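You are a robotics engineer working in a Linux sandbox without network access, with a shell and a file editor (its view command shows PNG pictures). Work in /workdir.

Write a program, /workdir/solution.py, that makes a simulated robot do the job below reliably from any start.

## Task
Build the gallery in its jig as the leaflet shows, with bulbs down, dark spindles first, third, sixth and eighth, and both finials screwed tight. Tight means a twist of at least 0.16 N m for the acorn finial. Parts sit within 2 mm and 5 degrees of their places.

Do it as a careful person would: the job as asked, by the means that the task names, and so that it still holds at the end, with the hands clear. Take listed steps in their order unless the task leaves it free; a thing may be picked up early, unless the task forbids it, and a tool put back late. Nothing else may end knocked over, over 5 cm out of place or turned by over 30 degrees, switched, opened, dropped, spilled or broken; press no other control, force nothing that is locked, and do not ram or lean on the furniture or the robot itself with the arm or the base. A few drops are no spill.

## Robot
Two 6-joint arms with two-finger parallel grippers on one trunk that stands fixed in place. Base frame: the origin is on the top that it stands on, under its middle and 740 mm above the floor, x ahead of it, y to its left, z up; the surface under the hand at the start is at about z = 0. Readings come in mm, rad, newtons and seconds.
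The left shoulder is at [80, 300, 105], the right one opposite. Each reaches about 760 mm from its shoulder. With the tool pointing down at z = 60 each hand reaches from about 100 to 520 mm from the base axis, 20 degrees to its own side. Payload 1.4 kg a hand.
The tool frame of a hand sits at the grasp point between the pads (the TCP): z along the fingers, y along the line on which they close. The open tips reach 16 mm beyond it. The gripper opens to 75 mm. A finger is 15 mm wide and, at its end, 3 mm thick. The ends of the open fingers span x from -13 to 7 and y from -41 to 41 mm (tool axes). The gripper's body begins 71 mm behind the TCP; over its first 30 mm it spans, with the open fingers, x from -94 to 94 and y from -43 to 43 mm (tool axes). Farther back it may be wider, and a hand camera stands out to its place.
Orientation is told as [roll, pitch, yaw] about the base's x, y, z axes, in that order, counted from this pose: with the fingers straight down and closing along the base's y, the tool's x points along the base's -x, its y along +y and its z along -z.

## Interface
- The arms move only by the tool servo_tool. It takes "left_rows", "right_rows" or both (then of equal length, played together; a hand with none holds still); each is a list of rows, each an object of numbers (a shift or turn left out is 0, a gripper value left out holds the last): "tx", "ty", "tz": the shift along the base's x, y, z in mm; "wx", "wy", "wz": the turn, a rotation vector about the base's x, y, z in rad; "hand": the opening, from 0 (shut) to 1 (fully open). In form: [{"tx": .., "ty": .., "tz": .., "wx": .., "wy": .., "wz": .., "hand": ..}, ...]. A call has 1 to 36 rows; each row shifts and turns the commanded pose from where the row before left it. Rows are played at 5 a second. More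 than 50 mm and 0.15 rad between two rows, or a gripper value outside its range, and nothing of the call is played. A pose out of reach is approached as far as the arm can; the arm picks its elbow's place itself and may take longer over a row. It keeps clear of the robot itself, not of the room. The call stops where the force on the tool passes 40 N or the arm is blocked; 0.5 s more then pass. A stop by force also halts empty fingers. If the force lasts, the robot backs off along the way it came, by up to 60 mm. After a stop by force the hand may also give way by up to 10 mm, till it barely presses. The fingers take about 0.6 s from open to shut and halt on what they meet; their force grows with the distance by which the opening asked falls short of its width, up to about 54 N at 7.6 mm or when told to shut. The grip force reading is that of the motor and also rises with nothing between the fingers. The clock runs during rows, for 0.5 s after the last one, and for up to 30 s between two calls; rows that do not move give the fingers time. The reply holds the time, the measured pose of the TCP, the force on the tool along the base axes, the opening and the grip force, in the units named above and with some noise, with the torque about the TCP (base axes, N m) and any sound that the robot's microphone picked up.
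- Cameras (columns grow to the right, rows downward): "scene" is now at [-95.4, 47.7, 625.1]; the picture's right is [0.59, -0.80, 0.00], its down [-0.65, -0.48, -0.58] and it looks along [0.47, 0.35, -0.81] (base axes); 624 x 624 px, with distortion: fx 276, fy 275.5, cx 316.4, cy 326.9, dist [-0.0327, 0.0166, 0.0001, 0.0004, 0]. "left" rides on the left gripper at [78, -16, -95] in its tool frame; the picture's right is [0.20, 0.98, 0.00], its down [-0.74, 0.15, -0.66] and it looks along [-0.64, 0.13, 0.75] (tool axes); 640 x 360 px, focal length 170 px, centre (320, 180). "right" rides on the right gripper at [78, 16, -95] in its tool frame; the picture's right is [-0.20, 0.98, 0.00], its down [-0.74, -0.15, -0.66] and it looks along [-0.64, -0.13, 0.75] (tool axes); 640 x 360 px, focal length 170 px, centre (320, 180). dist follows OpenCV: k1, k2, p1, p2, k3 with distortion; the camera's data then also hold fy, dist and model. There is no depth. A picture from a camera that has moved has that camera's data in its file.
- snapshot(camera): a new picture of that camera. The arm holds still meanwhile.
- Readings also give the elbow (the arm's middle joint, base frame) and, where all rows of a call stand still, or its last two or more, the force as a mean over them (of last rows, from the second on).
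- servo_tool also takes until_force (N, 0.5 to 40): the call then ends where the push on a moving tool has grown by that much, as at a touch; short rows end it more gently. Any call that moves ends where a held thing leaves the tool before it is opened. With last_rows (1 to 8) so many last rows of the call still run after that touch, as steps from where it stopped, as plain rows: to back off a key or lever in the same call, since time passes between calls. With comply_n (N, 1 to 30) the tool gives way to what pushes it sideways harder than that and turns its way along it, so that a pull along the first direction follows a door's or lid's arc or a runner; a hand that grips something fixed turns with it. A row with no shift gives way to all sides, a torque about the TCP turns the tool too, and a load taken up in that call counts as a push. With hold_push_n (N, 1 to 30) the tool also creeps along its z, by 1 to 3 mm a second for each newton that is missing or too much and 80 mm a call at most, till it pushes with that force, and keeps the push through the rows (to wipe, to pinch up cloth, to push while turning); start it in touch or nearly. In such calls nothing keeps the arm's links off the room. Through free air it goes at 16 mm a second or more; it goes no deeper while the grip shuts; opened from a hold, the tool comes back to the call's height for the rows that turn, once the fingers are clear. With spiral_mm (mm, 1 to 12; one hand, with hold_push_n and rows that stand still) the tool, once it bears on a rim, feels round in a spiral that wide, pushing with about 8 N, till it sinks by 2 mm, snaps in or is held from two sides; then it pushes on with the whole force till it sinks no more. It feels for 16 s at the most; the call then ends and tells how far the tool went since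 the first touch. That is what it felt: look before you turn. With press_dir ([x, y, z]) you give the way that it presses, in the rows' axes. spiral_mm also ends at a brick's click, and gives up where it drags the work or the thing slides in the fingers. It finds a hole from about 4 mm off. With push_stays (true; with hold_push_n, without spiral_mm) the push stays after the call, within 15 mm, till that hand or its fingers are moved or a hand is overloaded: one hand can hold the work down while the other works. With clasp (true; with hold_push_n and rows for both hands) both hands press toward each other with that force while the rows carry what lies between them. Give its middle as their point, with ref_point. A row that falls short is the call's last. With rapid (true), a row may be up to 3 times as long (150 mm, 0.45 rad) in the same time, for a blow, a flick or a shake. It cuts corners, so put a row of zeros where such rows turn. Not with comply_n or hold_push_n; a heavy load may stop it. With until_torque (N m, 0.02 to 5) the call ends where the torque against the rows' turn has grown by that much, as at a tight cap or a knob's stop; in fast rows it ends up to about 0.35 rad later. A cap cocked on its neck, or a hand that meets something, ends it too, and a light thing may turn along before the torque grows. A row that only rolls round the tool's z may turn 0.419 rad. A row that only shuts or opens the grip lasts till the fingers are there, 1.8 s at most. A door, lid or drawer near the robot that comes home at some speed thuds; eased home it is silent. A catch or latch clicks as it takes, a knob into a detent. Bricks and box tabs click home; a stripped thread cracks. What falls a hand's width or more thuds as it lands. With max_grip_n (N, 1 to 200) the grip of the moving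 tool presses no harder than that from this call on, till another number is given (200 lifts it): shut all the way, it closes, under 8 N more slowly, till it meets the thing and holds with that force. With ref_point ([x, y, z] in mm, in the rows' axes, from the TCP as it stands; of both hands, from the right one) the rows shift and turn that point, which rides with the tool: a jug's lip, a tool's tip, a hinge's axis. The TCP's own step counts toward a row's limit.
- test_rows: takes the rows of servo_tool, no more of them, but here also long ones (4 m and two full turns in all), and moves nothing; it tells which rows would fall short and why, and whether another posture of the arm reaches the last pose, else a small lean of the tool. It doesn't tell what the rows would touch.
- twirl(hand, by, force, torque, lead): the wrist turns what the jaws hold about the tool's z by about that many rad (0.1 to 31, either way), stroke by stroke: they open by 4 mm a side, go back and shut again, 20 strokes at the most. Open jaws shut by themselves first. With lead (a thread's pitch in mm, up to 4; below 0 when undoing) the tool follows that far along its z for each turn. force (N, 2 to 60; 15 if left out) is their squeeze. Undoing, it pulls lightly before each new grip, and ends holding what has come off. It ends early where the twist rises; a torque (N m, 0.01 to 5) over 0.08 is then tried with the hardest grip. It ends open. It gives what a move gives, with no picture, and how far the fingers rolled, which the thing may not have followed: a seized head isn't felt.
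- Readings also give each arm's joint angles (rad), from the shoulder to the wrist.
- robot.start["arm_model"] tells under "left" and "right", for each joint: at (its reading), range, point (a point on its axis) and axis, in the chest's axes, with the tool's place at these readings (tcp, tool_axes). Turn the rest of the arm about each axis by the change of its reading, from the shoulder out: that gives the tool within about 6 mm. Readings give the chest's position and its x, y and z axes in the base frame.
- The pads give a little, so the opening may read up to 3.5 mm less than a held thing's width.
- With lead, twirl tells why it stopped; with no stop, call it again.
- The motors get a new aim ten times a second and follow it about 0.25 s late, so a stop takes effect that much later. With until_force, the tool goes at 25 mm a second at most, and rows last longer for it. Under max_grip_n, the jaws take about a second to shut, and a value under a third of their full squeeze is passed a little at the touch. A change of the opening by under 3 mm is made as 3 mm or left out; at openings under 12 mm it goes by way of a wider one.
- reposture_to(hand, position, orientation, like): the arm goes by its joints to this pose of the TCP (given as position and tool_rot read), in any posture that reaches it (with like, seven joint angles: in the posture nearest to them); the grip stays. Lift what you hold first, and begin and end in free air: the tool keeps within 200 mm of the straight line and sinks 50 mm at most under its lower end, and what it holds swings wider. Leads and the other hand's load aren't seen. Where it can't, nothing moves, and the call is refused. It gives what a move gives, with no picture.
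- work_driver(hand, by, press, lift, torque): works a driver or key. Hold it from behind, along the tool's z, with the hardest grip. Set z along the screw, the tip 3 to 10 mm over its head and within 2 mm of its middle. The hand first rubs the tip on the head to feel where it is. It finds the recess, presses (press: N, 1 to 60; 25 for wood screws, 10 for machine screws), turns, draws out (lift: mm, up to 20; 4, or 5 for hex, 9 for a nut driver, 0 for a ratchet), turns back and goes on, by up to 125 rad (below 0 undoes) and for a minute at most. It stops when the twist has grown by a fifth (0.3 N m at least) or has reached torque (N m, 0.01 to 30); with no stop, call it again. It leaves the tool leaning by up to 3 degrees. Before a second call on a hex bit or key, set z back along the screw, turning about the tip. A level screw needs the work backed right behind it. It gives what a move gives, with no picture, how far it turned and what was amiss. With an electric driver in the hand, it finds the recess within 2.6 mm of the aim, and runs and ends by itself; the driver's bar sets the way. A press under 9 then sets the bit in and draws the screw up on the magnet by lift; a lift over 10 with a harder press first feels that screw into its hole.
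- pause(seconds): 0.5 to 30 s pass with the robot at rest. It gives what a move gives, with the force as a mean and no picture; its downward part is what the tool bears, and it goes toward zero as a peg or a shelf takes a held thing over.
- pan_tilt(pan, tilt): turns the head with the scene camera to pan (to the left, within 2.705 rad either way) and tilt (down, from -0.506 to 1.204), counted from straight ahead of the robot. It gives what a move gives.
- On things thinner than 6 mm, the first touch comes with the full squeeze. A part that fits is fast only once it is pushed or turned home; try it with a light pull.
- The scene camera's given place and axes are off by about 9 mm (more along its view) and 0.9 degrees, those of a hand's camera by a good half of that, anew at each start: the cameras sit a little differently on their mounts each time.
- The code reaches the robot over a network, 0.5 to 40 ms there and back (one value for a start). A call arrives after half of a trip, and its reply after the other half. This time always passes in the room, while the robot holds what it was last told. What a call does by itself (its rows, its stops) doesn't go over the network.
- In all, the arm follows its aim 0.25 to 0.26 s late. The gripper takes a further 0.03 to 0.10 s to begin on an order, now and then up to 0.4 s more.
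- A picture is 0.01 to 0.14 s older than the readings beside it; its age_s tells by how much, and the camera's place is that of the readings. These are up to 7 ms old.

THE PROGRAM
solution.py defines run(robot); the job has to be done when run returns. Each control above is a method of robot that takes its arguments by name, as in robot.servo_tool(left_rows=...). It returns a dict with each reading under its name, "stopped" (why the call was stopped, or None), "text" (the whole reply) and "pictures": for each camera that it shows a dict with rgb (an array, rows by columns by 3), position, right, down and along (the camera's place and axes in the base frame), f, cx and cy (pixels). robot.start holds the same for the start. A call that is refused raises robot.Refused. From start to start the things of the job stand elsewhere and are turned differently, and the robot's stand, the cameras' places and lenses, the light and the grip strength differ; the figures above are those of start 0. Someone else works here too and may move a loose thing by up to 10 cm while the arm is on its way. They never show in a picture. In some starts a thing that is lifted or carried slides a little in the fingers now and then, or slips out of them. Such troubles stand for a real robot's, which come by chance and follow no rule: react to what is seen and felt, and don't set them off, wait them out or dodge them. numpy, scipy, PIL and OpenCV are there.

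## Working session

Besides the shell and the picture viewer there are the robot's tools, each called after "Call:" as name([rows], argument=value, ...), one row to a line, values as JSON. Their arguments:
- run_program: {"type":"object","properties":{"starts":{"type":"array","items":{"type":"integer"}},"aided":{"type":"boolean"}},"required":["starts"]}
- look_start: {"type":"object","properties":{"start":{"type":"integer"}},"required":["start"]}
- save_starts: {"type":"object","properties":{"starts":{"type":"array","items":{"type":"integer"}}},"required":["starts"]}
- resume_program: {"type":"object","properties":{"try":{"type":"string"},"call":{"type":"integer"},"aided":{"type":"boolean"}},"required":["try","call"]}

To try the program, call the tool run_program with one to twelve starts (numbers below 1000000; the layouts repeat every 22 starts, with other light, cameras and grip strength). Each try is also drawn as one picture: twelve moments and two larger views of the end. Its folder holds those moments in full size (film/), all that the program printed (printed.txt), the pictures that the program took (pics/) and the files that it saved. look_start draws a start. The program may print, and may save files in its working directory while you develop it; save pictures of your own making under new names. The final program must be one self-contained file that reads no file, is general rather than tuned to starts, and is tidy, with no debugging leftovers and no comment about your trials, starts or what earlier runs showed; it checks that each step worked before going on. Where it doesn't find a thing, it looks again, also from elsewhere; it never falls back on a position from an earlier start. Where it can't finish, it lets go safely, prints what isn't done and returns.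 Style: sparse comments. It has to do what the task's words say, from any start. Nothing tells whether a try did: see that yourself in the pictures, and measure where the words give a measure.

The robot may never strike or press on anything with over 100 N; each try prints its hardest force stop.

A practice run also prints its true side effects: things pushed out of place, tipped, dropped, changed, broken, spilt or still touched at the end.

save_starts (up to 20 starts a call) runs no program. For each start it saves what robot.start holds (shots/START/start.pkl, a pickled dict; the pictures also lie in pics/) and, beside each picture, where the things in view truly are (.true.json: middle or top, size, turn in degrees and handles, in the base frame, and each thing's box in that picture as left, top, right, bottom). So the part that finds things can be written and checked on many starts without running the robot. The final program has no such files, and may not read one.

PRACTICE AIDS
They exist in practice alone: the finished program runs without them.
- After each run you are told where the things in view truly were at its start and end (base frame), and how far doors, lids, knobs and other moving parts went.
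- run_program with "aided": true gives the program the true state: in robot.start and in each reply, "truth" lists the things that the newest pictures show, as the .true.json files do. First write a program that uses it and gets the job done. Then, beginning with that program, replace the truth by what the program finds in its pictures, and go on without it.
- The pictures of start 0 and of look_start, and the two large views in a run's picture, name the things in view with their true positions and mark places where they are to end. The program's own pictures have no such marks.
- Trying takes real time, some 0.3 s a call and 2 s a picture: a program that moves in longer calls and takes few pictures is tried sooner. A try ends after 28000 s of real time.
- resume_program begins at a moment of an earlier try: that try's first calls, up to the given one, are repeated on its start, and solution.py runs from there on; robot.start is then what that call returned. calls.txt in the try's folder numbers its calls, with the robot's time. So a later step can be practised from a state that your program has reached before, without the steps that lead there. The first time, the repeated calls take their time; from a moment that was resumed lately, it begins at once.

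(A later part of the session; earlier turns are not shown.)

```bash
cd /workdir; cat src/i_hands.py
```

```text
# ---------------------------------------------------------------- taking and fitting

HOVER, FLEX = 14, 0.8


class Seat:
    """A place on a thing or on the table. What is put there first meets it by entry higher up, at the touch points."""

    def __init__(self, on, local, entry=0.0, touch=(0,)):
        self.on, self.local, self.entry, self.touch = on, local, entry, np.outer(touch, X)

    @property
    def T(self):
        return self.local if self.on is None else self.on.T @ self.local

    def misfit(self, thing):
        """How far a thing is beside and above this seat, and by how much it leans."""
        here = inv(self.T) @ thing.place
        points = carry(here, self.touch * np.sign(here[0, 0])) - self.touch
        return norm(points[:, :2]).max(), points[:, 2].max(), lean(here)

    def holds(self, thing):
        known = thing.T is not None and (self.on is None or self.on.T is not None)
        return known and thing.arm is None and (np.abs(self.misfit(thing)) < (3.5, 2.5, 0.08)).all()


def rise_over(thing, H):
    """How far the fingers have to rise from the grasp H to clear the thing."""
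    near = carry(thing.place, thing.shape.cloud)
    near = near[norm((near - H[:3, 3])[:, :2]) < 50]
    return (near[:, 2].max() - carry(H, FINGER_TIP)[:, 2].min() + 8) / approach(H)[2]


def to_take(arm, room, thing, grip):
    """The cost of taking a thing with this grip, and the symmetry that goes with it. None where it can't be done."""
    poses = thing.T @ SYMMETRIES[thing.kind] @ grip.T
    rise = max(rise_over(thing, poses[poses[:, 2, 2].argmin()]), thing.sunk + HOVER)
    found = stance_for(arm, room, poses, grip.width + WIDE, (0, min(rise / 2, 15), rise))
    return found and (found[0], SYMMETRIES[thing.kind][found[1]])


def to_fit(arm, room, kind, seat, grasp, width):
    top = seat.entry + HOVER
    found = stance_for(arm, room, seat.T @ TURNS[kind] @ grasp, width + AJAR, (0, 15, top / 2, top), seat.T[:3, 3] + Z * seat.entry)
    return found and (found[0], TURNS[kind][found[1]])


def cheapest(options, count=1):
    return dict(sorted(options.items(), key=lambda item: item[1][0])[:count])


class Hands(Scout):
    """Takes things and puts them into their seats."""

    def takes(self, thing, ways, stand_in=None):
        """Those of the ways (arm, grip) in which a thing can be taken, with the cost added."""
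        rooms = {arm: self.room(arm, thing, more=[stand_in or thing]) for arm in self.arms}
        found = {(arm, grip): to_take(arm, rooms[arm], stand_in or thing, grip) for arm, grip in ways}
        return {way: (ways[way][0] + take[0], take[1]) for way, take in found.items() if take}

    def fits(self, thing, seat, ways):
        rooms = {arm: self.room(arm, thing) for arm in self.arms}
        found = {(arm, grip): to_fit(arm, rooms[arm], thing.kind, seat, grip.T, grip.width) for arm, grip in ways}
        return {way: (ways[way][0] + fit[0], ways[way][1]) for way, fit in found.items() if fit}

    def stops(self, thing):
        """Free places where a thing can be put down for a while."""
        known, kind = self.known(thing), thing.kind
        room, spots = self.room(self.active, thing), []
        ring = np.array([turn(Z * a)[:, 0] for a in np.arange(12) * np.pi / 6])
        for arm, bearing, radius in product(self.arms, np.arange(-1.2, 1.7, 0.15), (260, 310, 360, 410)):
            spot = base_of(arm.side) + turn(Z * bearing * arm.side)[:, 0] * radius
            patch = spot + np.vstack([ring * 25, ring * 50])
            heights = level(known, patch)
            if np.ptp(heights) == 0 and heights[0] < JIG_TOP and on_table(spot + ring * 90).all():
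                spot[2] = heights[0]
                free = min(room.clearance(spot + ring * r + Z * r * 0.6, 0, r * 0.55) / r for r in (12, 30, 60, 100, 150))
                spots.append((abs(radius - 330) / 400 + norm(spot - thing.middle) / 1500 - 4 * free, spot))
        chosen = []
        for _, spot in sorted(spots, key=lambda s: s[0]):
            if len(chosen) < 5 and all(norm(spot - other) > 90 for other in chosen):
                chosen.append(spot)
        rests = [(rest, 12 if lean(rest) > 0.8 else 1) for rest in RESTS[kind][kind == 'spindle':2]] if kind in SMALL else [(pose(), 12)]
        seats = [Seat(None, flat(*spot, 2 * np.pi * k / count) @ rest) for spot in chosen for rest, count in rests for k in range(count)]
        if kind == 'spindle':
            seats += [seat for stand in known if stand.kind == 'stand' for seat in rack(stand)]
        return [seat for seat in seats if room.clearance(carry(shifted(seat.T, Z * (seat.entry + 6)), thing.shape.cloud)) > 4]

    def plan(self, thing, seat, variety):
        """Arm, grip, symmetry and where to go: to the seat, or else to a stop where the thing can be taken anew."""
        ways = {(arm, grip): (grip.cost + 1.5 * (arm is not self.active) + variety * self.world.rng.random(), None)
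                for arm in self.arms for grip in GRIPS[thing.kind]}
        options = []
        for limit in (1.5, np.inf):
            takes = self.takes(thing, {way: known for way, known in ways.items() if known[0] < limit})
            options = [(cost, *way, S, seat) for way, (cost, S) in self.fits(thing, seat, takes).items()]
            if any(option[0] < 4 for option in options):
                break
        if takes and not any(option[0] < 10 for option in options):
            takes, onward = cheapest(takes, 10), cheapest(self.fits(thing, seat, ways), 24)
            for stop in self.stops(thing):
                for way, (cost, S) in cheapest(self.fits(thing, stop, takes)).items():
                    stand_in = Thing(thing.kind)
                    stand_in.T = stop.T
                    rest = min([again for again, _ in self.takes(thing, onward, stand_in).values()], default=50)
                    options.append((0.5 * cost + rest + 3, *way, S, stop))
        if not options:
            raise Trouble(f'there is no grasp for the {thing.kind}')
        return min(options, key=lambda option: option[0])[1:]

    def confirm(self, arm, thing):
        """Looks whether a thing is still where it is believed to be."""
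        base = thing.base
        if base is thing and thing.kind not in LEVELS:
            self.world.loosen(thing, doubt(1.5, 0, 0, 0.005))
        self.look(arm)
        if base.kind in LEVELS and rating((t.match, t.share) for t in self.known() if t.base is base) < GONE:
            self.trace(base)
            raise Trouble(f'the {base.kind} had been moved')
        if thing.kind in GRIPS and arm.held is None and thing.match < GONE:
            here, width = arm.tool, arm.width
            if not self.verify(arm, thing):
                raise Trouble(f'the {thing.kind} is not where it was')
            self.travel(arm, here, width)

    def verify(self, arm, thing):
        """Looks at a thing from up to three sides. One that is not there counts as lost."""
        sights = []
        for aside in (0, -0.9, 0.9):
            if self.peek(arm, thing.middle, [aside], 110 if thing.kind in SMALL else 190):
                sights.append((thing.match, thing.share))
                if thing.match > 0.7:
                    return True
        if rating(sights) < GONE and sum(share for _, share in sights) > 0.2:
            thing.lose()
        return thing.T is not None

    def take(self, arm, thing, grip, S):
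        def over(height):
            H = thing.T @ S @ grip.T
            H = shifted(H, approach(H) * height)
            return arm.eased(H, H[:3, 3])

        rise = rise_over(thing, over(0))
        headroom = carry(thing.T, thing.shape.cloud)[:, 2].max() + 25 - over(rise)[2, 3]
        if headroom > 30:
            self.travel(arm, arm.true(raised(arm.aim(over(rise)), arm.side, headroom))[0], grip.width + WIDE)
            self.confirm(arm, thing)
        self.travel(arm, over(rise), grip.width + WIDE)
        self.confirm(arm, thing)
        if norm(gap(arm.tool, over(rise))[:3]) > 2.5:
            arm.go(over(rise))
        arm.steer(over(4), step=10)
        self.confirm(arm, thing)
        arm.settle(over(0))
        ideal, before, lift = inv(grip.T), arm.tool, max(thing.sunk + HOVER, 20)
        arm.grip(0)
        if not grip.feels(arm.width):
            arm.grip(grip.width + WIDE)
            arm.go(over(rise))
            self.verify(arm, thing)
            raise Trouble(f'the fingers have missed the {thing.kind}')
        T = nudged(ideal, gap(ideal, inv(before) @ thing.T @ S) * [1, 0, 1, 0, 1, 0])
        self.world.put(thing, T, np.diag(np.array([0.7, 0.4, 0.6, 0.01, 0.012, 0.01]) ** 2), arm=arm)
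        arm.held, arm.hold, thing.sunk = thing, grip, 0
        H = shifted(arm.tool, Z * lift)
        arm.go(arm.eased(H, H[:3, 3]), step=8)

    def slacken(self, thing, slide, pivot):
        """Allows for a held thing having slid downward and pivoted between the pads."""
        M, down = lever(thing.T[:3, 3] - Z * 9), thing.arm.tool[2, :3] * [1, 0, 1]
        cov = np.diag(np.array([0.1 + slide / 6, 0.03, 0.1 + slide / 6, 0.002, 0.003 + pivot, 0.002]) ** 2)
        cov[:3, :3] += np.outer(down, down) * slide ** 2
        self.world.loosen(thing, M @ cov @ M.T)

    def regard(self, arm):
        """Looks at the thing in the hand. Returns whether it has shifted there."""
        world, thing, view = self.world, arm.held, arm.snapshot()
        before, trials = world.remember(), []
        for slide, pivot, handicap in ((0, 0, 0), (4, 0, 0.13), (0, 0.15, 0.16), (8, 0.3, 0.2)):
            if not trials or max(trial[0] for trial in trials) < 0.75:
                world.recall(before)
                self.slacken(thing, slide, pivot)
                self.study(view)
                trials.append((thing.match - handicap, handicap > 0, world.remember()))
        _, shifted_in_hand, memory = max(trials, key=lambda trial: trial[0])
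        world.recall(memory)
        return shifted_in_hand

    def fit(self, arm, seat):
        """Brings the held thing to a seat, feels it in, presses it home and lets go."""
        thing, grip = arm.held, arm.hold

        def over(height, aside=np.zeros(3)):
            T = shifted(seat.T @ S, Z * height + aside)
            return arm.eased(T @ inv(thing.T), T[:3, 3])

        def height():
            return carry(thing.place, thing.shape.middle)[2] - carry(seat.T, thing.shape.middle)[2]

        def press(to, aside):
            """Goes down to a height; where it lags, it pushes harder and makes up for the wrist's give."""
            T, push = over(to, aside), arm.allowance
            for _ in range(3):
                arm.go(nudged(T, push), step=2.5)
                if height() < max(to + 1.4, 1) or arm.force[2] > 7:
                    break
                push = push + gap(arm.tool, T) * [1, 1, 0, 1, 1, 1] - [0, 0, 2.5, 0, 0, 0]
            return height() - to

        for _ in range(3):
            found = to_fit(arm, self.room(arm), thing.kind, seat, inv(thing.T), grip.width)
            if not found:
                raise Trouble(f'the {thing.kind} is held badly')
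            S = found[1]
            self.travel(arm, over(seat.entry + HOVER))
            if not self.regard(arm):
                break
        if seat.on is not None and rating((t.match, t.share) for t in self.known() if t.base is seat.on.base) < GONE:
            self.confirm(arm, seat.on)
        aside = np.zeros(3)
        for attempt in range(12 if seat.entry else 0):
            aside = spiral(attempt - 1) * 0.55
            arm.steer(over(seat.entry + 4.5, aside), step=5)
            self.regard(arm)
            for _ in range(5):
                arm.steer(over(seat.entry + 2, aside))
                if norm((carry(thing.place, seat.touch) - carry(seat.T @ S, seat.touch) - aside)[:, :2]).max() < 0.7:
                    break
            if press(seat.entry - 4, aside) < 1.4:
                break
            self.slacken(thing, max(abs(height() + FLEX - seat.entry) - 1, 0), 0.02 * (thing.kind != 'finial'))
        else:
            if seat.entry:
                arm.go(over(seat.entry + HOVER), step=5)
                raise Trouble(f'the {thing.kind} does not go in')
            arm.steer(over(3), step=5)
        snags, home = 0, -3.5 if seat.entry else -1.5
        while snags < 2 + seat.entry / 8:
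            goal = max(height() - 6, home)
            short = press(goal, aside)
            if (goal == home or snags) and height() < 1 + min(snags, 3):
                break
            if short > 2.5:
                snags += 1
                press(height() + 2, aside)
                self.slacken(thing, 0, 0.03)
                self.regard(arm)
                aside = spiral(snags - 1) * 0.5
        left = height()
        press(max(left + 1.5, -0.5), aside)
        self.let_go(arm, seat, S, left)

    def let_go(self, arm, seat, S, left):
        thing, H = arm.held, arm.tool
        H, arm.held = shifted(H, approach(H) * rise_over(thing, H)), None
        tilt, yaw = (0.02, 1e-4) if thing.kind in SMALL else (0.004, 0.004)
        cov = doubt(0.5, 1.5 + max(left, 0) / 2, tilt, yaw) if seat.entry else resting(thing.shape, seat.T, 2)
        self.world.put(thing, seat.T @ S, cov, on=seat.on)
        thing.sunk = seat.entry
        arm.grip(arm.hold.width + AJAR)
        arm.go(arm.eased(H, H[:3, 3]), step=10)
        self.look(arm)
        if not seat.entry:
            thing.lose()
        elif not (thing.match > SEEN and seat.holds(thing)):
            self.verify(arm, thing)

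    def set_down(self, arm):
        """Puts the held thing down at the best stop."""
        thing, room = arm.held, self.room(arm)
        found = [(to_fit(arm, room, thing.kind, stop, inv(thing.T), arm.hold.width), stop) for stop in self.stops(thing)]
        found = [(fit[0] + 3 * lean(stop.T), stop) for fit, stop in found if fit]
        if not found:
            raise Trouble(f'there is no place to put the {thing.kind} down')
        self.fit(arm, min(found, key=lambda item: item[0])[1])

    def install(self, thing, seat):
        """Brings a thing into its seat, in as many goes as it takes."""
        setbacks = []
        for _ in range(20):
            if seat.holds(thing):
                return
            try:
                if thing.T is None:
                    self.locate(thing)
                elif thing.arm is None:
                    arm, grip, S, target = self.plan(thing, seat, len(setbacks) / 2)
                    self.use(arm)
                    self.take(arm, thing, grip, S)
                    self.fit(arm, target)
                elif len(setbacks) % 2:
                    self.fit(thing.arm, seat)
                else:
                    self.set_down(thing.arm)
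            except Trouble as trouble:
                setbacks.append(str(trouble))
                if setbacks.count(str(trouble)) > 5:
                    raise
                print(f'Trying again: {trouble}.')
        raise Trouble(f'the {thing.kind} does not get into its place')


def spiral(k):
    return turn(Z * k * 2.4)[:, 0] * np.sqrt(k + 1) * (k > 0)


def rack(stand):
    return [Seat(stand, flat(x, y, RACK_TOP - TENON), TENON) for x, y in RACK_HOLES]
```

```bash
cd /workdir; cat src/j_builder.py src/z_run.py; cat dev/exp_base.py dev/full.py dev/mock.py dev/replay.py dev/brief.py dev/ed.py dev/build.py
```

```text
# ---------------------------------------------------------------- the job

DARK_PLACES = (0, 2, 5, 7)
THREAD, PITCH, TIGHT = 6.4, 1.0, 0.28
NOTCH, SKIM = 0.15, 2.5


class Step:
    """A seat and the parts that may go there. part is the one that sits there."""

    def __init__(self, name, parts, seat):
        self.name, self.parts, self.seat, self.part = name, parts, seat, None


class Builder(Hands):
    """Builds the gallery in the leaflet's order."""

    def __init__(self, robot):
        super().__init__(robot)
        self.jig, self.foot, self.top = (self.new(kind) for kind in ('jig', 'foot rail', 'top rail'))
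        self.posts, self.finials = ([self.new(kind) for _ in RODS] for kind in ('post', 'finial'))
        self.dark, self.pale, foot, rim = [], [], self.foot, FOOT_HIGH + POST_HIGH
        self.stages = [
            [Step('foot rail', [foot], Seat(self.jig, flat(0, 0, JIG_TOP), 9, RODS))],
            [Step(f'spindle {k + 1}', self.dark if k in DARK_PLACES else self.pale, Seat(foot, flat(x, 0, FOOT_HIGH - TENON), TENON))
             for k, x in enumerate(HOLES)],
            [Step(f'end post {k + 1}', self.posts, Seat(foot, flat(x, 0, FOOT_HIGH), ROD_HIGH - FOOT_HIGH)) for k, x in enumerate(RODS)],
            [Step('top rail', [self.top], Seat(foot, flat(0, 0, rim), ROD_HIGH - rim, RODS))],
            [Step(f'finial {k + 1}', self.finials, Seat(self.top, flat(x, 0, TOP_HIGH), ROD_HIGH - rim - TOP_HIGH))
             for k, x in enumerate(RODS)]]
        self.steps = sum(self.stages, [])

    def survey(self):
        world, (left, right) = self.world, self.arms
        for arm in self.arms:
            arm.follow([raised(arm.q, arm.side, 40)])
        right.follow([joints(stance(right.side, *PARK['right']), right.side)])
        views, left.ready, stand = self.sweep(left), True, self.new('stand')
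        self.find_from_above([self.jig, stand])
        sights = [world.review(view, self.known() + [None]) for view in views]
        for thing in (self.jig, stand):
            if rating(seen[thing] for seen in sights if thing in seen) < SEEN and not self.find(left, thing, views):
                self.locate(thing)
        spindles = [self.new('spindle') for _ in RACK_HOLES]
        for spindle, seat in zip(spindles, rack(stand)):
            world.put(spindle, seat.T, doubt(0.7, 0.3, 0.02, 1e-4), on=stand)
            spindle.sunk = seat.entry
        for view in views:
            world.review(view, spindles)
        sorted_out = self.sort_by_shade(spindles, views)
        self.find(left, self.new('leaflet'), views)
        for thing in (self.foot, self.top, self.new('board'), *self.posts, *self.finials):
            if not self.find(left, thing, views) and thing.kind != 'board':
                self.locate(thing)
        if not sorted_out and not self.sort_by_shade(spindles, self.peek(self.active, stand.middle, (-0.8, 0, 0.8), 170)):
            raise Trouble('dark and pale spindles cannot be told apart')

    def sort_by_shade(self, spindles, views):
        """Returns whether the views tell the dark spindles from the pale ones."""
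        light = np.array([tone(views, carry(spindle.T, Z * 55))[0] for spindle in spindles])
        order, count = np.argsort(light), len(DARK_PLACES)
        self.dark[:], self.pale[:] = [spindles[k] for k in order[:count]], [spindles[k] for k in order[count:]]
        return light.min() > 0 and light[order[count]] > 1.2 * light[order[count - 1]]

    def stroke_for(self, finial, seat):
        """Arm, grip, and the first and last azimuth of the longest clockwise stroke that can be made on a finial."""
        best = (0,)
        for arm, grip in product(self.arms, GRIPS['finial'][:len(STEEP)]):
            room, first, before = self.room(arm, finial), None, None
            for angle in np.arange(3 * np.pi, -np.pi, -NOTCH):
                H = seat.T @ flat(0, 0, SKIM, angle) @ grip.T
                q, up = arm.aim(H), arm.aim(shifted(H, Z * 10))
                if (min(leeway(q), leeway(up)) < 0.07 or q[2] < 0.7 or room.hand_clearance(H, arm.side, grip.width + WIDE) < 1
                        or elbow_room(*chain(q, arm.side)[:2], arm.side) < 1):
                    first = None
                    continue
                first, before = angle if first is None or np.abs(q - before).max() > 0.5 else first, q
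                merit = (first - angle - 0.3) / (1 + grip.cost + (arm is not self.active))
                if merit > best[0]:
                    best = merit, arm, grip, first, angle
        if len(best) == 1:
            raise Trouble('the finial is out of reach for screwing')
        return best[1:]

    def screw(self, finial, seat):
        """Turns a finial down stroke by stroke, until the twist has grown by TIGHT over that of the free thread."""
        arm, grip, first, last = self.stroke_for(finial, seat)
        self.use(arm)

        def at(angle, lift=0.0, back=0.0):
            H = seat.T @ flat(0, 0, SKIM + lift, angle) @ grip.T @ pose(Z * -back / np.cos(grip.tilt))
            return arm.eased(H, H[:3, 3])

        def swing_to(start, end, lift):
            angles = np.linspace(start, end, int(abs(end - start) / 0.142) + 2)[1:]
            if not arm.play([chain(arm.aim(at(angle, lift)), arm.side)[0] for angle in angles]):
                raise Trouble('the arm was stopped while screwing')
            return end

        rise, ajar = rise_over(finial, at(first)), grip.width + WIDE - 2
        self.travel(arm, at(first, back=rise), ajar)
        self.confirm(arm, finial)
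        arm.go(at(first, 3), step=8)
        self.look(arm)
        angle, height, free, excess, tight = first, np.clip(seat.misfit(finial)[1], 0, THREAD), [], [0.0], False
        try:
            while height > -3 * PITCH and not tight:
                arm.settle(at(first))
                arm.grip(0)
                if not grip.feels(arm.width):
                    raise Trouble('the fingers have missed the finial')
                twists, lift, excess = [], -0.5, [min(excess[-1], TIGHT / 2)]
                while angle > last + 0.03 and not tight:
                    step = min(1.4 if height > 2 else np.interp(excess[-1], (0.06, 0.08, 0.25), (0.28, 0.12, 0.07)), angle - last)
                    angle, drop = swing_to(angle, angle - step, lift), step / 2 / np.pi * PITCH
                    finial.T = shifted(finial.T, -Z * np.clip(seat.misfit(finial)[1], 0, drop))
                    height, lift = height - drop, np.clip(lift + 0.08 * (arm.force[2] - 2), -1.5, 2)
                    twist = arm.torque[2] + np.cross(arm.tool[:3, 3] - seat.T[:3, 3], arm.force)[2] / 1000
                    usual = [m for a, m in free if abs(a - angle) < 0.3] or [m for _, m in free] or [0.1]
                    twists.append((angle, twist))
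                    excess.append(twist - np.median(usual))
                    tight = np.mean(excess[-2:]) > TIGHT
                free += twists if height > 1 or excess[-1] < 0.07 else []
                if not tight:
                    arm.grip(ajar)
                    angle = swing_to(angle, first, 3)
                    if not self.glance(arm, seat.on):
                        raise Trouble('the gallery has shifted')
        finally:
            arm.grip(ajar)
            arm.go(at(angle, back=rise), step=10)
            self.world.loosen(self.jig, doubt(1, 0, 0, 0.005))
            self.world.loosen(finial, doubt(0.2, 1 if tight else 4, 0.005, 0))
        self.look(arm)
        return tight and (height < 1.5 or self.verify(arm, finial) and seat.holds(finial))

    def fasten(self, finial, seat):
        perch = Seat(seat.on, seat.local @ pose(Z * THREAD), seat.entry - THREAD)
        for _ in range(5):
            self.world.loosen(seat.on, doubt(0.7, 0.2, 0.002, 0.004))
            if finial.on is not seat.on:
                self.install(finial, perch)
            try:
                if self.screw(finial, seat):
                    return
            except Trouble as trouble:
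                print(f'Trying again: {trouble}.')
        raise Trouble('a finial does not get tight')

    def complete(self, stage):
        """Takes the steps of a stage that are still open, from the jig's far end to its near end."""
        along = self.jig.T[:3, 0] * np.sign(self.jig.T[:3, 0] @ (self.jig.middle - base_of(1)))
        for step in sorted(stage, key=lambda step: -step.seat.T[:3, 3] @ along):
            if step.part is None:
                spare = [part for part in step.parts if all(part is not other.part for other in stage)]
                part = min(spare, key=lambda t: np.inf if t.T is None else norm(t.middle - base_of(self.active.side)))
                (self.fasten if part.kind == 'finial' else self.install)(part, step.seat)
                step.part = part

    def inspect(self):
        """Looks the gallery over, and opens again the steps whose part is not in its seat on the foot rail."""
        arm, sighted = self.active, set()
        for x, aside in ((-70, -0.7), (0, 0), (70, 0.7)):
            self.peek(arm, carry(self.foot.T, (x, 0, 50)), [aside], 150)
            sighted |= {thing for thing in self.known() if thing.match > SEEN}
        for step in self.steps[1:]:
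            part = step.part
            if part and not (part in sighted and step.seat.holds(part) or self.verify(arm, part) and step.seat.holds(part)):
                step.part = None

    def build(self):
        """What the top rail will close in is inspected before that goes on."""
        for stages in (self.stages[:3], self.stages):
            for stage in stages:
                self.complete(stage)
            self.inspect()

    def withdraw(self):
        """Puts down what is still held, and takes the hand away."""
        arm = self.active
        for _ in range(2):
            if arm.held is not None:
                with suppress(Trouble):
                    self.set_down(arm)
        with suppress(Trouble):
            if arm.held is not None:
                arm.go(shifted(arm.tool, -Z * arm.tool[2, 3]), step=10, until_force=6)
                arm.held = None
                arm.grip(arm.width + AJAR)
        with suppress(Trouble):
            if not self.try_travel(arm, stance(arm.side, *PARK[arm.name])):
                arm.follow([raised(joints(arm.sent, arm.side), arm.side, 60)])


def run(robot):
    builder = Builder(robot)
    try:
        builder.survey()
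        builder.build()
    except Trouble as trouble:
        print(f'Giving up: {trouble}.')
    finally:
        builder.withdraw()
    undone = [step.name for step in builder.steps if step.part is None]
    print(f'Not done: {", ".join(undone)}.' if undone else 'The gallery is built.')
LOG=open("log.txt","w",buffering=1); _print=print
def print(*a,file=None,**k): _print(*a,file=LOG,**k)
class Spy:
    def __init__(s,robot): s._r=robot; s.start=robot.start; s.Refused=robot.Refused; s.n=0; s.truth=robot.start.get('truth'); s.t=0
    def __getattr__(s,name):
        if name.startswith('_'): raise AttributeError(name)
        f=getattr(s._r,name)
        def call(**k):
            r=f(**k); s.n+=1; s.t=r.get('time',s.t)
            if 'truth' in r: s.truth=r['truth']
            if r.get('stopped'): print('  [%d] stopped:'%s.n,r['stopped'])
            for l in r['text'].split('\n'):
                if l and not l.startswith(('left_','right_','time','chest','head pan','left joints allow','right joints allow','stopped','picture','left picture','right picture')) and name!='snapshot': print('  [%d]'%s.n,l[:300])
            return r
        return call
class Pk(pickle.Pickler):
    def persistent_id(s,o):
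        if isinstance(o,Spy): return ('spy',)
        if isinstance(o,View): return ('none',)
        if isinstance(o,Shape):
            for k,v in SHAPES.items():
                if v is o: return ('shape',k)
        if isinstance(o,type) and globals().get(o.__name__) is o and o.__module__==Spy.__module__: return ('cls',o.__name__)
class Up(pickle.Unpickler):
    def persistent_load(s,p): return s.spy if p[0]=='spy' else None if p[0]=='none' else SHAPES[p[1]] if p[0]=='shape' else globals()[p[1]]
def save(job,name):
    with open(name.replace(' ','_')+'.pkl','wb') as f: Pk(f).dump((job.robot.n,job))
    print('CHECKPOINT',name,'call',job.robot.n,'t %.0f'%job.robot.t)
checkpoint=save
def restore(robot,path):
    u=Up(open(path,'rb')); u.spy=Spy(robot); u.spy.n,job=u.load()
    for a in job.arms:
        if robot is not None and a.name+'_position' in robot.start: a.read(robot.start)
    return job
DUMP=[True]; NL=[0,None]; _study=Scout.study; MR=np.array([1,1,1,1e3,1e3,1e3])
def dev_study(s,v):
    if NL[1] is not v and DUMP[0]:
        with open('st%03d.pk'%(NL[0]+1),'wb') as f: Pk(f).dump((s.robot.n,(s,cv2.imencode('.png',v.rgb)[1],v.f,v.centre,v.T,v.arm,v.state)))
    a=v.arm; C0=a.camera()[0]; h0=a.held and a.held.T; _study(s,v); again=NL[1] is v; NL[0]+=not again; NL[1]=v
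    print('  %s %d [%d] t%.0f'%('also' if again else 'look',NL[0],s.robot.n,s.robot.t),(gap(C0,v.T)*MR).round(1),' '.join('%s%s%.0f'%('*'*(t is a.held),t.kind[:2],t.match*100) for t in s.world.things if t.share>.05),'' if a.held is None else (gap(h0,a.held.T)*MR).round(1))
    if not again: cv2.imwrite('ov%03d.jpg'%NL[0],overlay(v,s.world)[...,::-1])
    return v
Scout.study=dev_study
_pick=Scout.pick_out
def dev_pick(s,t,views,wanted):
    t0=time.process_time(); r=_pick(s,t,views,wanted)
    print('PICK',t.kind,'none' if t.T is None else '%s axis %s lean %.0f rating %.2f'%(t.middle.round(),t.T[:3,2 if t.kind in SMALL else 0],np.degrees(lean(t.T)),rating(r.values())),' '.join('%.0f'%(100*m) for m,_ in r.values()),'%.1fs'%(time.process_time()-t0)); return r
Scout.pick_out=dev_pick
_plan=Hands.plan
def dev_plan(s,t,seat,v):
    t0=time.process_time(); a,g,S,to=r=_plan(s,t,seat,v); H=t.T@S@g.T
    print('PLAN',t.kind,t.middle.round(),'lean %.0f'%np.degrees(lean(t.T)),a.name,'tilt %.0f cost %.1f'%(np.degrees(g.tilt),g.cost),'z',H[:3,2],'yz %.2f'%H[2,1],'direct' if to is seat else 'STOP %s %s'%(to.T[:3,3].round(),to.T[:3,2]),'%.1fs'%(time.process_time()-t0)); return r
Hands.plan=dev_plan
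_go=Arm.go
def dev_go(a,T,step=15,**k):
    r=_go(a,T,step,**k)
    if step==2.5: print('    press [%d] to z %.1f miss'%(a.robot.n,T[2,3]),(gap(T,a.tool)*MR).round(1),'F',a.force.round(),'w',a.width)
    return r
Arm.go=dev_go
_let=Hands.let_go
def dev_let(s,a,seat,S,left):
    t=a.held; _let(s,a,seat,S,left); print('LETGO',t.kind,'left %.1f'%left,'lost' if t.T is None else np.round(seat.misfit(t),2),'match %.2f'%t.match)
Hands.let_go=dev_let
_sw=Builder.stroke_for
def dev_sw(s,f,seat):
    a,g,p,q=r=_sw(s,f,seat); print('STROKE',a.name,'tilt %.0f span %.2f'%(np.degrees(g.tilt),p-q)); return r
Builder.stroke_for=dev_sw
_play=Arm.play
def dev_play(a,poses,width=None,**k):
    r=_play(a,poses,width,**k); f=sys._getframe(2)
    if sys._getframe(1).f_code.co_name=='swing_to' and a.width<32:
        L=f.f_locals; tw=a.torque[2]+np.cross(a.tool[:3,3]-L['seat'].T[:3,3],a.force)[2]/1000
        print('   screw [%d] az %.2f twist %.3f prev excess %.3f z %.2f lift %.1f'%(a.robot.n,L['angle']-L['step'],tw,L['excess'][-1],L['height'],L['lift']),a.force,a.width,'tips %.1f'%(carry(inv(L['seat'].T)@a.tool,FINGER_TIP)[:,2].min()))
    return r
Arm.play=dev_play
LIMIT=[99]
class Enough(Exception): pass
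def wrap_step(name):
    f=getattr(Builder,name)
    def g(s,t,seat):
        st=[x for x in s.steps if x.seat is seat]
        if st and sum(x.part is not None for x in s.steps)>=LIMIT[0]: raise Enough()
        f(s,t,seat)
        if st: st[0].part=t; save(s,st[0].name)
    setattr(Builder,name,g)
wrap_step('install'); wrap_step('fasten')
_ins=Builder.inspect
def dev_ins(s):
    _ins(s); print('INSPECT',' | '.join('%s %s'%(x.name[0]+x.name[-1],'-' if x.part is None else '%.1f %.1f'%x.seat.misfit(x.part)[:2]) for x in s.steps))
Builder.inspect=dev_ins
_ver=Hands.verify
def dev_ver(s,a,t):
    r=_ver(s,a,t); print('VERIFY',t.kind,r,'%.2f'%t.match); return r
Hands.verify=dev_ver
def timed(f):
    def g(*a,**k):
        t=time.process_time(); r=f(*a,**k); t=time.process_time()-t
        if t>1.5: print('   slow',f.__name__,'%.1f'%t)
        return r
    return g
route=timed(route)
def get(job,kind): return [t for t in job.world.things if t.kind==kind]
def tell(job,word):
    for t in job.robot.truth or []:
        if word in t['name']: print('   truth',t['name'],t['centre'],t.get('yaw'),t.get('tilt'))
def say(a,tag): print('  ',tag,'tool',a.tool[:3,3],'lag',gap(a.sent,a.reading)[:3],'F',a.force,'M',a.torque,'w',a.width,a.reply[a.name+'_grasp_force'])
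_try=Scout.try_travel
def dev_try(s,a,T,width=None):
    r=_try(s,a,T,width)
    if not r:
        print('   no way to',T[:3,3],T[:3,2],'q',a.aim(T))
        with open('noway%d.pk'%s.robot.n,'wb') as f: Pk(f).dump((s.robot.n,(s,a,T,width)))
    return r
Scout.try_travel=dev_try
QLOG=open('q.txt','w',buffering=1)
_play3=_play
def _play(a,poses,width=None,**k):
    r=_play3(a,poses,width,**k)
    if r and 'left_joint angles' in a.reply: QLOG.write(' '.join('%.5f'%x for x in (a.robot.n,a.side,*joints(a.sent,a.side),*a.q,*a.force,*a.torque,*a.sense,*a.reply[a.name+'_joint angles']))+'\n')
    return r
RESUME=None
LIMIT[0]=99
UNDO=False
def undo_test(J):
    for st in J.stages[-1]:
        f,seat=st.part,st.seat
        if f is None: continue
        a,g,first,last=J.stroke_for(f,seat)
        def at(an,lift=0): H=seat.T@flat(0,0,1+lift,an)@g.T; return a.eased(H,H[:3,3])
        J.travel(a,at(last,rise_over(f,at(last))),39); J.look(a); a.go(at(last),step=8); J.look(a); a.go(at(last)); a.grip(0); out=[]
        for an in np.arange(last+.07,min(last+2.2,first),.07):
            a.go(at(an)); out.append(a.torque[2]+np.cross(a.tool[:3,3]-seat.T[:3,3],a.force)[2]/1000)
        print('UNDO',st.name,np.array(out)); a.grip(39); a.go(at(an,35))
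def run(robot):
    J=restore(robot,RESUME) if RESUME else Builder(Spy(robot))
    try:
        if not RESUME: J.survey(); save(J,'survey')
        J.build()
        if UNDO: undo_test(J)
    except Enough: pass
    except Trouble as e:
        import traceback; traceback.print_exc(file=LOG); _print('FAILED',e)
    J.withdraw()
    _print('done',sum(s.part is not None for s in J.steps),'t',J.robot.t)
import sys,json,glob; sys.path.insert(0,'/workdir/dev')
def layout(st):
    T={}
    for k in (st%22,st%22+22):
      for f in glob.glob(f'/workdir/shots/{k}/pics/*.true.json'):
        J=json.load(open(f))
        for t in (J if isinstance(J,list) else J['things']):
            if 'yaw' in t: T[(t['name'],round(t['centre'][0]/30),round(t['centre'][1]/30))]=t
    return list(T.values())
class Mock:
    class Refused(Exception): pass
    def __init__(s,st):
        d=pickle.load(open(f'/workdir/shots/{st}/start.pkl','rb')); s.truth=layout(st); s.t=0; s.w={'left':75.,'right':75.}; s.T={}; s.stop=0; s.mz=0
        for h in s.w:
            r,p,y=d[h+'_tool_rot']; s.T[h]=pose(d[h+'_position'],turn(Z*y)@turn(Y*p)@turn(X*r)@DOWN)
        s.start=s.reply(); s.start['pictures']=d['pictures']
    def reply(s):
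        from scipy.spatial.transform import Rotation as Ro
        r=dict(stopped=None,text='',time=s.t,truth=s.truth)
        for h in s.w:
            r.update({h+'_position':s.T[h][:3,3].tolist(),h+'_tool_rot':Ro.from_matrix(s.T[h][:3,:3]@DOWN).as_euler('xyz').tolist(),h+'_grip_width':s.w[h],h+'_ft_force':[0,0,0],h+'_wrist_torque':[0,0,max(0,s.mz-6*2*np.pi)*.8],h+'_grasp_force':0})
        return r
    def servo_tool(s,left_rows=None,right_rows=None,**k):
        for h,rows in(('left',left_rows),('right',right_rows)):
            for r in rows or []:
                d=np.array([r.get(x,0) for x in('tx','ty','tz','wx','wy','wz')]); assert norm(d[:3])<=50 and (norm(d[3:])<=.15 or k.get('rapid')),d
                s.T[h]=nudged(s.T[h],d); s.t+=.2; q=joints(s.T[h],1 if h=='left' else -1)
                if leeway(q)<-.02: print('MOCK out of reach',h,q)
                if 'hand' in r: s.w[h]=r['hand']*75 if r['hand']>0 else s.stop
                if s.w[h]==s.stop: s.mz-=d[5]
        s.t+=.5; return s.reply()
def mockify():
    Arm.snapshot=lambda a: None
    def study(s,v):
        NL[0]+=1
        for t in s.world.things: t.match=t.share=1
    Scout.study=study; take=Hands.take; screw=Builder.screw; lose=Thing.lose
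    def tk(s,arm,thing,grip,*a,**k): s.robot._r.stop=grip.width-1; return take(s,arm,thing,grip,*a,**k)
    def sc(s,*a): s.robot._r.mz=0; return screw(s,*a)
    def ls(t): t.was=t.place; lose(t)
    def loc(s,t):
        T=t.was
        if t.kind=='finial' and lean(T)>1: T=flat(*t.last_seen[:2],level(s.known(),t.last_seen[None])[0],heading(T[:3,2]))@RESTS['finial'][2]
        s.world.put(t,T,doubt(1,1,.01,.01))
    Hands.take=tk; Builder.screw=sc; Thing.lose=ls; Scout.locate=loc
def mock_job(st,turn_by=0):
    m=Mock(st); J=Builder(Spy(m)); w=J.world; L,R=J.arms; L.ready=R.ready=True
    for a in J.arms: a.follow([raised(a.q,a.side,40)])
    R.follow([joints(stance(-1,*PARK['right']),-1)])
    seen=[]
    def add(kind,T,**k):
        if any(kind==a and norm(b-T[:3,3])<20 for a,b in seen): return
        seen.append((kind,T[:3,3])); t=next((o for o in w.owners if isinstance(o,Thing) and o.kind==kind and o.T is None),None) or J.new(kind); w.put(t,T,doubt(1,1,.01,.01),**k); return t
    for kind,T,n in from_truth(m.truth):
        if kind!='spindle': add(kind,T)
    pass
    for t in m.truth:
        if t['tilt']>3:
            kind='post' if 'post' in t['name'] else 'finial'; x,y,z=t['centre']; out=heading(np.array([x-60,y-300]))
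            yaw=np.radians(LYING.get((st%22,round(x/100)),np.degrees(out)))+turn_by
            add(kind,flat(x,y,0,yaw)@RESTS[kind][1+(t['tilt']>100)] if t['tilt']>60 else flat(x,y,z,yaw)@spin(Y*np.radians(t['tilt']))@pose(-14*Z))
        if 'leaflet' in t['name']: add('leaflet',flat(*t['centre'][:2],0,np.radians(t['yaw']))@pose(-29*Y))
    if st%22==2: add('finial',flat(536,428,9))
    if not get(J,'leaflet'): add('leaflet',flat(J.jig.T[0,3]+260,J.jig.T[1,3],0,-np.pi/2))
    sp=[t for t in m.truth if 'spindle' in t['name']]; P=np.array([t['centre'] for t in sp]); pass
    if not get(J,'stand'): add('stand',flat(P[:,0].min()+100,P[:,1].min(),0))
    for t in sp:
        o=add('spindle',flat(*t['centre'][:2],12),on=get(J,'stand')[0])
        if o: o.sunk=9; (J.dark if 'dark' in t['name'] else J.pale).append(o)
    return J
LYING={(0,4):-21,(1,3):90,(2,6):-25,(2,3):99,(7,4):-9,(7,3):86,(7,1):100}
if __name__=='__main__':
    import os; os.makedirs('/tmp/mock',exist_ok=True); os.chdir('/tmp/mock')
    exec(open('/workdir/solution.py').read()); mockify()
    def save(*a): pass
    def print(*a,**k):
        if not str(a[0]).startswith(('   ','LETGO')): _print(*a,flush=True)
    for st in sys.argv[1:]:
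        print('=====',st); J=mock_job(int(st)); print([len(x) for x in (J.dark,J.pale,J.posts,J.finials)])
        try: J.build()
        except Exception as e:
            import traceback; _print(traceback.format_exc()[-600:])
        print('time %.0f'%J.robot.t,'calls',J.robot.n,'looks',NL[0]); NL[0]=0
import sys,json,glob,os; sys.path.insert(0,'/workdir/dev'); os.makedirs('/tmp/rp',exist_ok=True)
import build; _cwd=os.getcwd(); os.chdir('/tmp/rp'); exec(build.source(['/workdir/dev/devlib.py','/workdir/dev/exp_base.py'])); os.chdir(_cwd)
print=_print
from PIL import Image
class NoRobot:
    start={}; Refused=Exception
def load(path): return restore(NoRobot(),path)
def picture(run,n,name='left'):
    p=f'/workdir/runs/{run}/pics/{n:03d}_{name}'; d=json.load(open(p+'.json')); d['rgb']=np.array(Image.open(p+'.png').convert('RGB')); return d
def state(run,k):
    u=Up(open(f'/workdir/runs/{run}/st{k:03d}.pk','rb')); u.spy=Spy(NoRobot()); n,(J,png,f,c,T,arm,st)=u.load()
    v=View(dict(rgb=cv2.imdecode(png,1),f=f,cx=c[0]+.35,cy=c[1]+.35,position=T[:3,3],right=T[:3,0],down=T[:3,1],along=T[:3,2]),arm)
    return J,v
def mocked(J):
    exec(open('/workdir/dev/mock.py').read().split("if __name__")[0],globals()); mockify(); m=Mock(0)
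    for a in J.arms: m.T[a.name]=a.sent; m.w[a.name]=a.width; a.read(m.reply())
    J.robot._r=m; globals()['save']=lambda *a:None; return m
def explain():
    global route
    _r=route
    def route(arm,room,goal,widths,load):
        r=_r(arm,room,goal,widths,load)
        if r is None:
            for nm,q in (('start',joints(arm.sent,arm.side)),('goal',goal)):
                for lift in (0,25,30,35,40):
                    q=raised(q,arm.side,lift) if lift else q; T=arm.true(q)[0]; _,p,ax=chain(q,arm.side)
                    print(nm,q,T[:3,3],np.array([room.hand_clearance(T,arm.side,max(widths),50),room.clearance(*arm_balls(p,ax,arm.side),50),elbow_room(T,p,arm.side),room.clearance(carry(T,load[0]),0,50) if load else 0]))
            raise SystemExit
        return r
import sys,re,glob
for d in sorted(sum([glob.glob('/workdir/runs/%s*'%a) for a in sys.argv[1:]],[])):
    print('==',d.split('/')[-1]); L=open(d+'/log.txt').read().split('\n'); n=0; out=[]; looks=0; prev=''
    for l in L:
        if l.startswith('    press'): n+=1
        elif l.startswith('  look'): looks+=1
        elif l.startswith('PLAN'):
            m=re.match(r'PLAN (\w+).*lean (\d+) (\w+) tilt (\S+).*(direct|STOP)',l); out.append('\n' if m[1][:2] in('fi',) else ''); out.append(' %s%s%s t%s%s'%(m[1][:2],'~' if int(m[2])>8 else '','R' if m[3]=='right' else '',m[4],' STOP' if m[5]=='STOP' else '')); n=looks=0
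        elif l.startswith('LETGO'):
            m=re.match(r'LETGO .* left (\S+) (.*) match (\S+)',l); out.append(' p%d l%d%s m%s;'%(n,looks,' LEFT '+m[1] if float(m[1])>1.2 else '',m[3][2:]))
        elif l.startswith('   screw'): prev=(prev+' '+l.split('twist ')[1][:4])[-20:]
        elif l.startswith('CHECKPOINT finial'): out.append(' tw'+prev)
        elif l.startswith('CHECKPOINT survey'): out.append(' survey '+l.split('survey')[1])
        elif l.startswith('STROKE'): out.append(' '+l[7:])
        elif l.startswith('INSPECT'):
            v=re.findall(r'(-?\d+\.\d) (-?\d+\.\d)',l); out.append(' INSPECT n%d max %.1f %.1f'%(len(v),max(float(a) for a,b in v),max(abs(float(b)) for a,b in v)))
        elif l.startswith(('Trying','VERIFY','   no way','   slow','UNDO','Traceback','<run')) or re.match(r'  \[\d+\]',l): out.append('\n  ! '+l.strip()[:200]+'\n')
    print(re.sub('\n+','\n',''.join(out)))
def sub(p,a,b,n=1):
    p='/workdir/'+p; s=open(p).read(); assert a in s,(p,a); assert n==0 or s.count(a)==n,(p,a,s.count(a)); open(p,'w').write(s.replace(a,b))
import sys,glob,os
def source(extra=()):
    return ''.join(open(f).read() for f in sorted(glob.glob('/workdir/src/[a-y]_*.py'))+list(extra))
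if __name__=='__main__':
    open('/workdir/solution.py','w').write(source(['/workdir/dev/'+f for f in sys.argv[1:]]).rstrip()+'\n')
```

```bash
cd /workdir; ls runs | tail -20; d=$(ls -d runs/034*56*); grep -n -B3 -A2 "gallery has shifted" $d/log.txt | cut -c1-260; d=$(ls -d runs/034*59*); grep -n "PLAN\|Trying\|LETGO" $d/log.txt | tail -14 | cut -c1-200
```

```text
030_start55
030_start60
030_start61
031_start44
032_start44
033_start44
033_start49
033_start50
033_start52
033_start53
033_start54
034_start56
034_start57
034_start58
034_start59
034_start62
034_start63
034_start64
034_start65
035_start59
257-   screw [483] az -0.68 twist 0.089 prev excess 0.000 z 5.83 lift -0.5 [-5.9  2.6 -0.1] 26.6 tips 3.7
258-   screw [484] az -1.23 twist 0.037 prev excess -0.011 z 5.61 lift -0.7 [ 4.1 -2.8  1.5] 26.6 tips 3.4
259-  look 91 [487] t679 [ 0.6  1.3  0.3  0.9 -0.8  0.8] ji61 fo86 to10 po58 fi96 fi92 sp91 sp91 sp95 le55 bo86 
260:Trying again: the gallery has shifted.
261-STROKE left tilt 20 span 1.95
262-  look 92 [493] t687 [ 0.1  0.2 -0.3  2.8 -1.4  0.2] ji72 fo66 to45 po68 fi90 fi89 sp96 sp91 sp93 sp99 le70 bo88 
--
267-   screw [509] az -0.68 twist 0.082 prev excess -0.005 z 5.87 lift -0.5 [-6.6  4.1  0.2] 26.2 tips 4.8
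268-   screw [510] az -1.23 twist 0.036 prev excess -0.044 z 5.65 lift -0.6 [-5.8  2.2  0. ] 26.2 tips 4.9
269-  look 95 [513] t715 [ 0.1  0.3  0.4  1.3 -3.3 -0.5] ji69 fo83 to41 po73 fi91 fi93 sp95 sp93 sp88 le68 bo86 
270:Trying again: the gallery has shifted.
271-STROKE left tilt 20 span 1.95
272-  look 96 [519] t722 [-0.9 -0.9 -0.3  2.3 -0.8 -3.9] ji77 fo80 to71 po56 fi97 fi91 sp100 sp99 sp100 sp93 le78 bo88 
138:PLAN post [125. 755.  40.] lean 1 left tilt 30 cost 0.4 z [ 0.09  0.5  -0.86] yz 0.01 direct 0.1s
162:LETGO post left -0.5 [0.71 0.11 0.01] match 0.85
164:PLAN post [272. 777.  39.] lean 0 left tilt 30 cost 0.4 z [ 0.24  0.45 -0.86] yz -0.00 direct 0.1s
189:LETGO post left -1.6 [0. 0. 0.] match 0.68
195:PLAN top rail [251. 623.  17.] lean 0 left tilt 10 cost 0.0 z [ 0.17 -0.   -0.98] yz -0.00 direct 0.1s
209:LETGO top rail left 0.7 [0.35 0.54 0.  ] match 0.89
211:PLAN finial [368. 670.  25.] lean 1 left tilt 20 cost 0.2 z [ 0.25  0.25 -0.94] yz -0.01 direct 0.2s
220:LETGO finial left -0.2 [0.15 1.07 0.  ] match 0.92
319:PLAN finial [338. 751.  25.] lean 1 left tilt 30 cost 0.4 z [ 0.3   0.41 -0.86] yz -0.01 direct 0.1s
347:Trying again: the finial does not go in.
373:Trying again: the finial does not go in.
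379:LETGO finial left 0.8 lost match 0.93
389:PLAN finial [151. 702.  25.] lean 0 left tilt 20 cost 0.2 z [ 0.09  0.33 -0.94] yz -0.00 direct 0.1s
398:LETGO finial left 0.1 [0.55 0.01 0.01] match 0.91
```

```bash
cd /workdir; d=$(ls -d runs/034*59*); sed -n 319,348p $d/log.txt | cut -c1-200; sed -n 389,399p $d/log.txt | cut -c1-200; sed -n 211,221p $d/log.txt | cut -c1-200
```

```text
PLAN finial [338. 751.  25.] lean 1 left tilt 30 cost 0.4 z [ 0.3   0.41 -0.86] yz -0.01 direct 0.1s
  look 104 [631] t908 [-0.4  0.4 -0.1  0.  -0.1  2.1] fi96 bo100 
  look 105 [634] t910 [ 0.5 -0.3  0.2 -0.6 -1.3 -0.6] fi95 bo100 
  look 106 [641] t921 [ 0.1 -0.3  0.1 -0.5  2.2 -2.5] ji96 fo78 to69 po65 *fi98 st99 sp52 sp87 sp87 sp93 sp91 sp95 sp91 le97 [-0.3 -0.1 -0.4 -1.8  0.9  1. ]
  look 107 [643] t922 [ 0.3  0.  -0.   1.  -0.1  0.4] ji96 fo80 to78 po59 *fi100 st99 sp75 sp89 sp85 sp94 sp94 sp91 sp93 le94 [ 0.  -0.  -0.1 -0.6 -0.4  0.3]
    press [646] to z 145.6 miss [  2.5   0.4   3.2  -3.1 -17.7  -9.2] F [-0.  2.  8.] w 26.6
  look 108 [648] t926 [ 0.3  0.2 -0.3  2.   1.   0.6] ji95 fo76 to78 po63 *fi98 st98 sp58 sp77 sp81 sp93 sp96 sp83 sp86 le100 [ 0.2  0.  -0.1  0.2 -2.  -0.1]
    press [651] to z 146.5 miss [  1.8   0.5   3.5  -5.1 -13.9   0.1] F [-1.  0. 11.] w 26.6
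  look 109 [653] t930 [ 0.  -0.   0.3 -0.8  0.1  0.3] ji98 fo77 to78 po71 *fi98 st97 sp62 sp77 sp84 sp77 sp93 sp94 sp98 le100 [ 0.1  0.  -0.1  0.1 -2.2 -0.1]
    press [656] to z 146.4 miss [  1.4   1.4   0.7   2.6  -5.9 -12.1] F [-1. -1.  8.] w 26.6
  look 110 [658] t934 [ 0.3 -0.  -0.1  0.5  1.9  2.1] ji98 fo74 to84 po74 *fi98 st99 sp63 sp75 sp81 sp89 sp94 sp84 sp95 le76 [ 0.2  0.   0.  -0.3 -2.4  0.2]
    press [662] to z 147.7 miss [  3.    0.6   2.3   1.1 -17.5  -7.1] F [-1.  2.  9.] w 26.6
  look 111 [664] t939 [ 0.3 -0.1 -0.  -0.3 -0.3 -2.2] ji92 fo77 to75 po80 *fi98 st99 sp82 sp80 sp95 sp93 sp93 sp93 le100 [ 0.1  0.  -0.1 -0.6 -2.6  0.3]
    press [669] to z 145.5 miss [  3.   -0.9   3.9 -10.6 -16.   -9.3] F [-2. -0. 10.] w 26.6
  look 112 [671] t944 [-0.2  0.1  0.1 -0.4  1.5  1.4] ji95 fo79 to75 po65 *fi98 st97 sp67 sp86 sp83 sp86 sp95 sp87 sp100 le94 [ 0.1 -0.  -0.2 -0.1 -2.1  0.1]
    press [677] to z 146.2 miss [ 2.6  0.5  3.7 -1.4 -8.4 -4.2] F [-1.  0. 10.] w 26.6
  look 113 [679] t951 [ 0.1  0.3  0.1  0.9 -0.3  1.5] ji87 fo78 to72 po75 *fi93 st96 sp79 sp82 sp84 sp93 sp95 sp91 sp98 le95 [ 0.1 -0.  -0.1 -0.3 -2.   0.2]
    press [681] to z 145.0 miss [  3.4   0.2   4.4  -7.1 -19.4   1.4] F [-3.  1. 12.] w 26.6
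  look 114 [683] t954 [-0.  -0.2  0.1 -0.8  0.3 -3.7] ji98 fo81 to77 po70 *fi98 st98 sp85 sp91 sp81 sp86 sp93 sp94 sp95 le100 [ 0.  -0.  -0.1 -0.2 -1.2  0.1]
    press [685] to z 144.8 miss [  1.9   0.3   3.9  -6.2 -17.2  -9. ] F [-2.  1. 11.] w 26.6
  look 115 [687] t957 [0.1 0.3 0.  2.1 1.  2.1] ji84 fo75 to74 po66 *fi98 st98 sp86 sp91 sp83 sp86 sp97 sp87 sp95 le100 [ 0.1 -0.  -0.1  0.2 -1.8 -0.1]
    press [691] to z 146.0 miss [  1.6   0.5   3.6 -10.5 -14.6  -2.8] F [-2.  0. 10.] w 26.6
  look 116 [693] t962 [ 0.  -0.2  0.1 -0.7  0.4 -2.2] ji84 fo82 to76 po71 *fi93 st97 sp91 sp79 sp82 sp95 sp90 sp95 le96 [ 0.1 -0.  -0.  -0.4 -1.8  0.2]
    press [695] to z 145.2 miss [  1.5  -0.2   4.2  -8.3 -12.1  -4.1] F [-2.  0. 10.] w 26.6
  look 117 [697] t965 [-0.   0.1  0.1 -0.8  0.5  2.3] ji81 fo78 to77 po67 *fi98 st97 sp80 sp91 sp88 sp86 sp95 sp90 sp97 le94 [ 0.  -0.  -0.1  0.2 -1.5 -0.1]
    press [700] to z 145.0 miss [  4.6  -0.9   4.6  -8.6 -29.3 -10.7] F [-3.  3. 14.] w 26.6
  look 118 [702] t969 [-0.7  0.2 -0.2  0.5  0.7  1.8] ji57 fo58 to21 po58 *fi98 st94 sp58 sp58 sp45 sp75 sp83 sp91 sp83 le100 [ 0.  -0.  -0.1  0.1 -1.  -0. ]
    press [704] to z 145.8 miss [  1.9  -0.3   3.3   4.6 -15.4 -10.1] F [-1.  1. 11.] w 26.6
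Trying again: the finial does not go in.
  look 119 [709] t976 [ 0.7  0.2  0.4  0.6 -0.  -0.1] ji84 fo78 to65 po64 *fi93 st96 sp87 sp89 sp90 sp84 sp92 sp88 sp90 le86 [ 0.1 -0.  -0.1  0.5  1.4 -0.3]
PLAN finial [151. 702.  25.] lean 0 left tilt 20 cost 0.2 z [ 0.09  0.33 -0.94] yz -0.00 direct 0.1s
  look 141 [813] t1086 [ 0.2 -0.3 -0.1 -1.8 -0.8 -0.5] fi95 bo100 
  look 142 [815] t1087 [-0.2 -0.1 -0.1 -1.  -0.   0.5] fi93 bo100 
  look 143 [824] t1099 [ 0.4 -0.1  0.3 -0.3  2.8 -3.6] ji88 fo83 to54 po71 *fi98 st95 sp90 sp81 sp79 sp93 sp93 sp87 sp90 le88 [ 0.   0.  -0.2  0.  -0.5 -0. ]
  look 144 [826] t1101 [ 0.4 -0.1  0.   0.   0.6  1.3] ji88 fo91 to72 po75 *fi86 st95 sp80 sp87 sp85 sp87 sp95 sp83 sp83 le88 [ 0.2 -0.  -0.2 -0.3 -0.3  0.1]
    press [829] to z 147.1 miss [ -1.2   1.3   1.2   3.7   8.6 -13. ] F [1. 1. 6.] w 26.6
    press [830] to z 144.0 miss [ -2.1   0.6   3.4   4.3   2.5 -13.7] F [-1.  2. 16.] w 26.6
    press [831] to z 149.0 miss [-1.2  1.2 -0.9  6.   5.3 -9.6] F [-1.  0.  2.] w 26.6
  look 145 [834] t1109 [ 0.1 -0.2  0.1 -0.   1.4 -1.2] ji79 fo83 to56 po59 fi91 st97 sp71 sp82 sp79 sp87 sp95 sp81 sp92 le85 bo100 
LETGO finial left 0.1 [0.55 0.01 0.01] match 0.91
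STROKE left tilt 10 span 2.25
PLAN finial [368. 670.  25.] lean 1 left tilt 20 cost 0.2 z [ 0.25  0.25 -0.94] yz -0.01 direct 0.2s
  look 80 [412] t608 [-0.1  0.2  0.1 -0.9 -1.4  2.5] fi98 fi97 le65 bo100 
  look 81 [414] t610 [-0.2  0.3  0.4  1.2 -0.6  1.2] fi99 fi93 le56 bo100 
  look 82 [423] t620 [ 0.8  0.2 -0.2  0.3 -0.7 -0.4] ji89 fo68 to72 po54 fi98 *fi98 sp88 sp93 le100 bo100 [ 0.2 -0.1  0.  -1.6 -0.8  0.6]
  look 83 [425] t621 [ 0.  -0.2  0.  -0.5 -0.  -0.8] ji88 to84 po67 fi94 *fi98 sp94 sp94 sp65 le100 bo100 [ 0.1 -0.  -0.1 -0.7 -0.5  0.2]
    press [428] to z 145.3 miss [-0.8 -0.1  0.6 -1.9  3.  -8. ] F [-0.  1.  9.] w 26.4
    press [429] to z 142.2 miss [-1.   0.1  3.1  9.9 -4.8 -8.8] F [ 0.  0. 14.] w 26.4
    press [430] to z 146.9 miss [-0.4 -0.2 -1.   6.  -1.1 -9.7] F [-4. -1. -2.] w 26.4
  look 84 [433] t628 [ 0.4  0.3 -0.3  1.   2.5  0.8] ji92 to87 po52 fi89 fi92 sp68 sp81 le96 bo100 
LETGO finial left -0.2 [0.15 1.07 0.  ] match 0.92
STROKE left tilt 10 span 2.55
```

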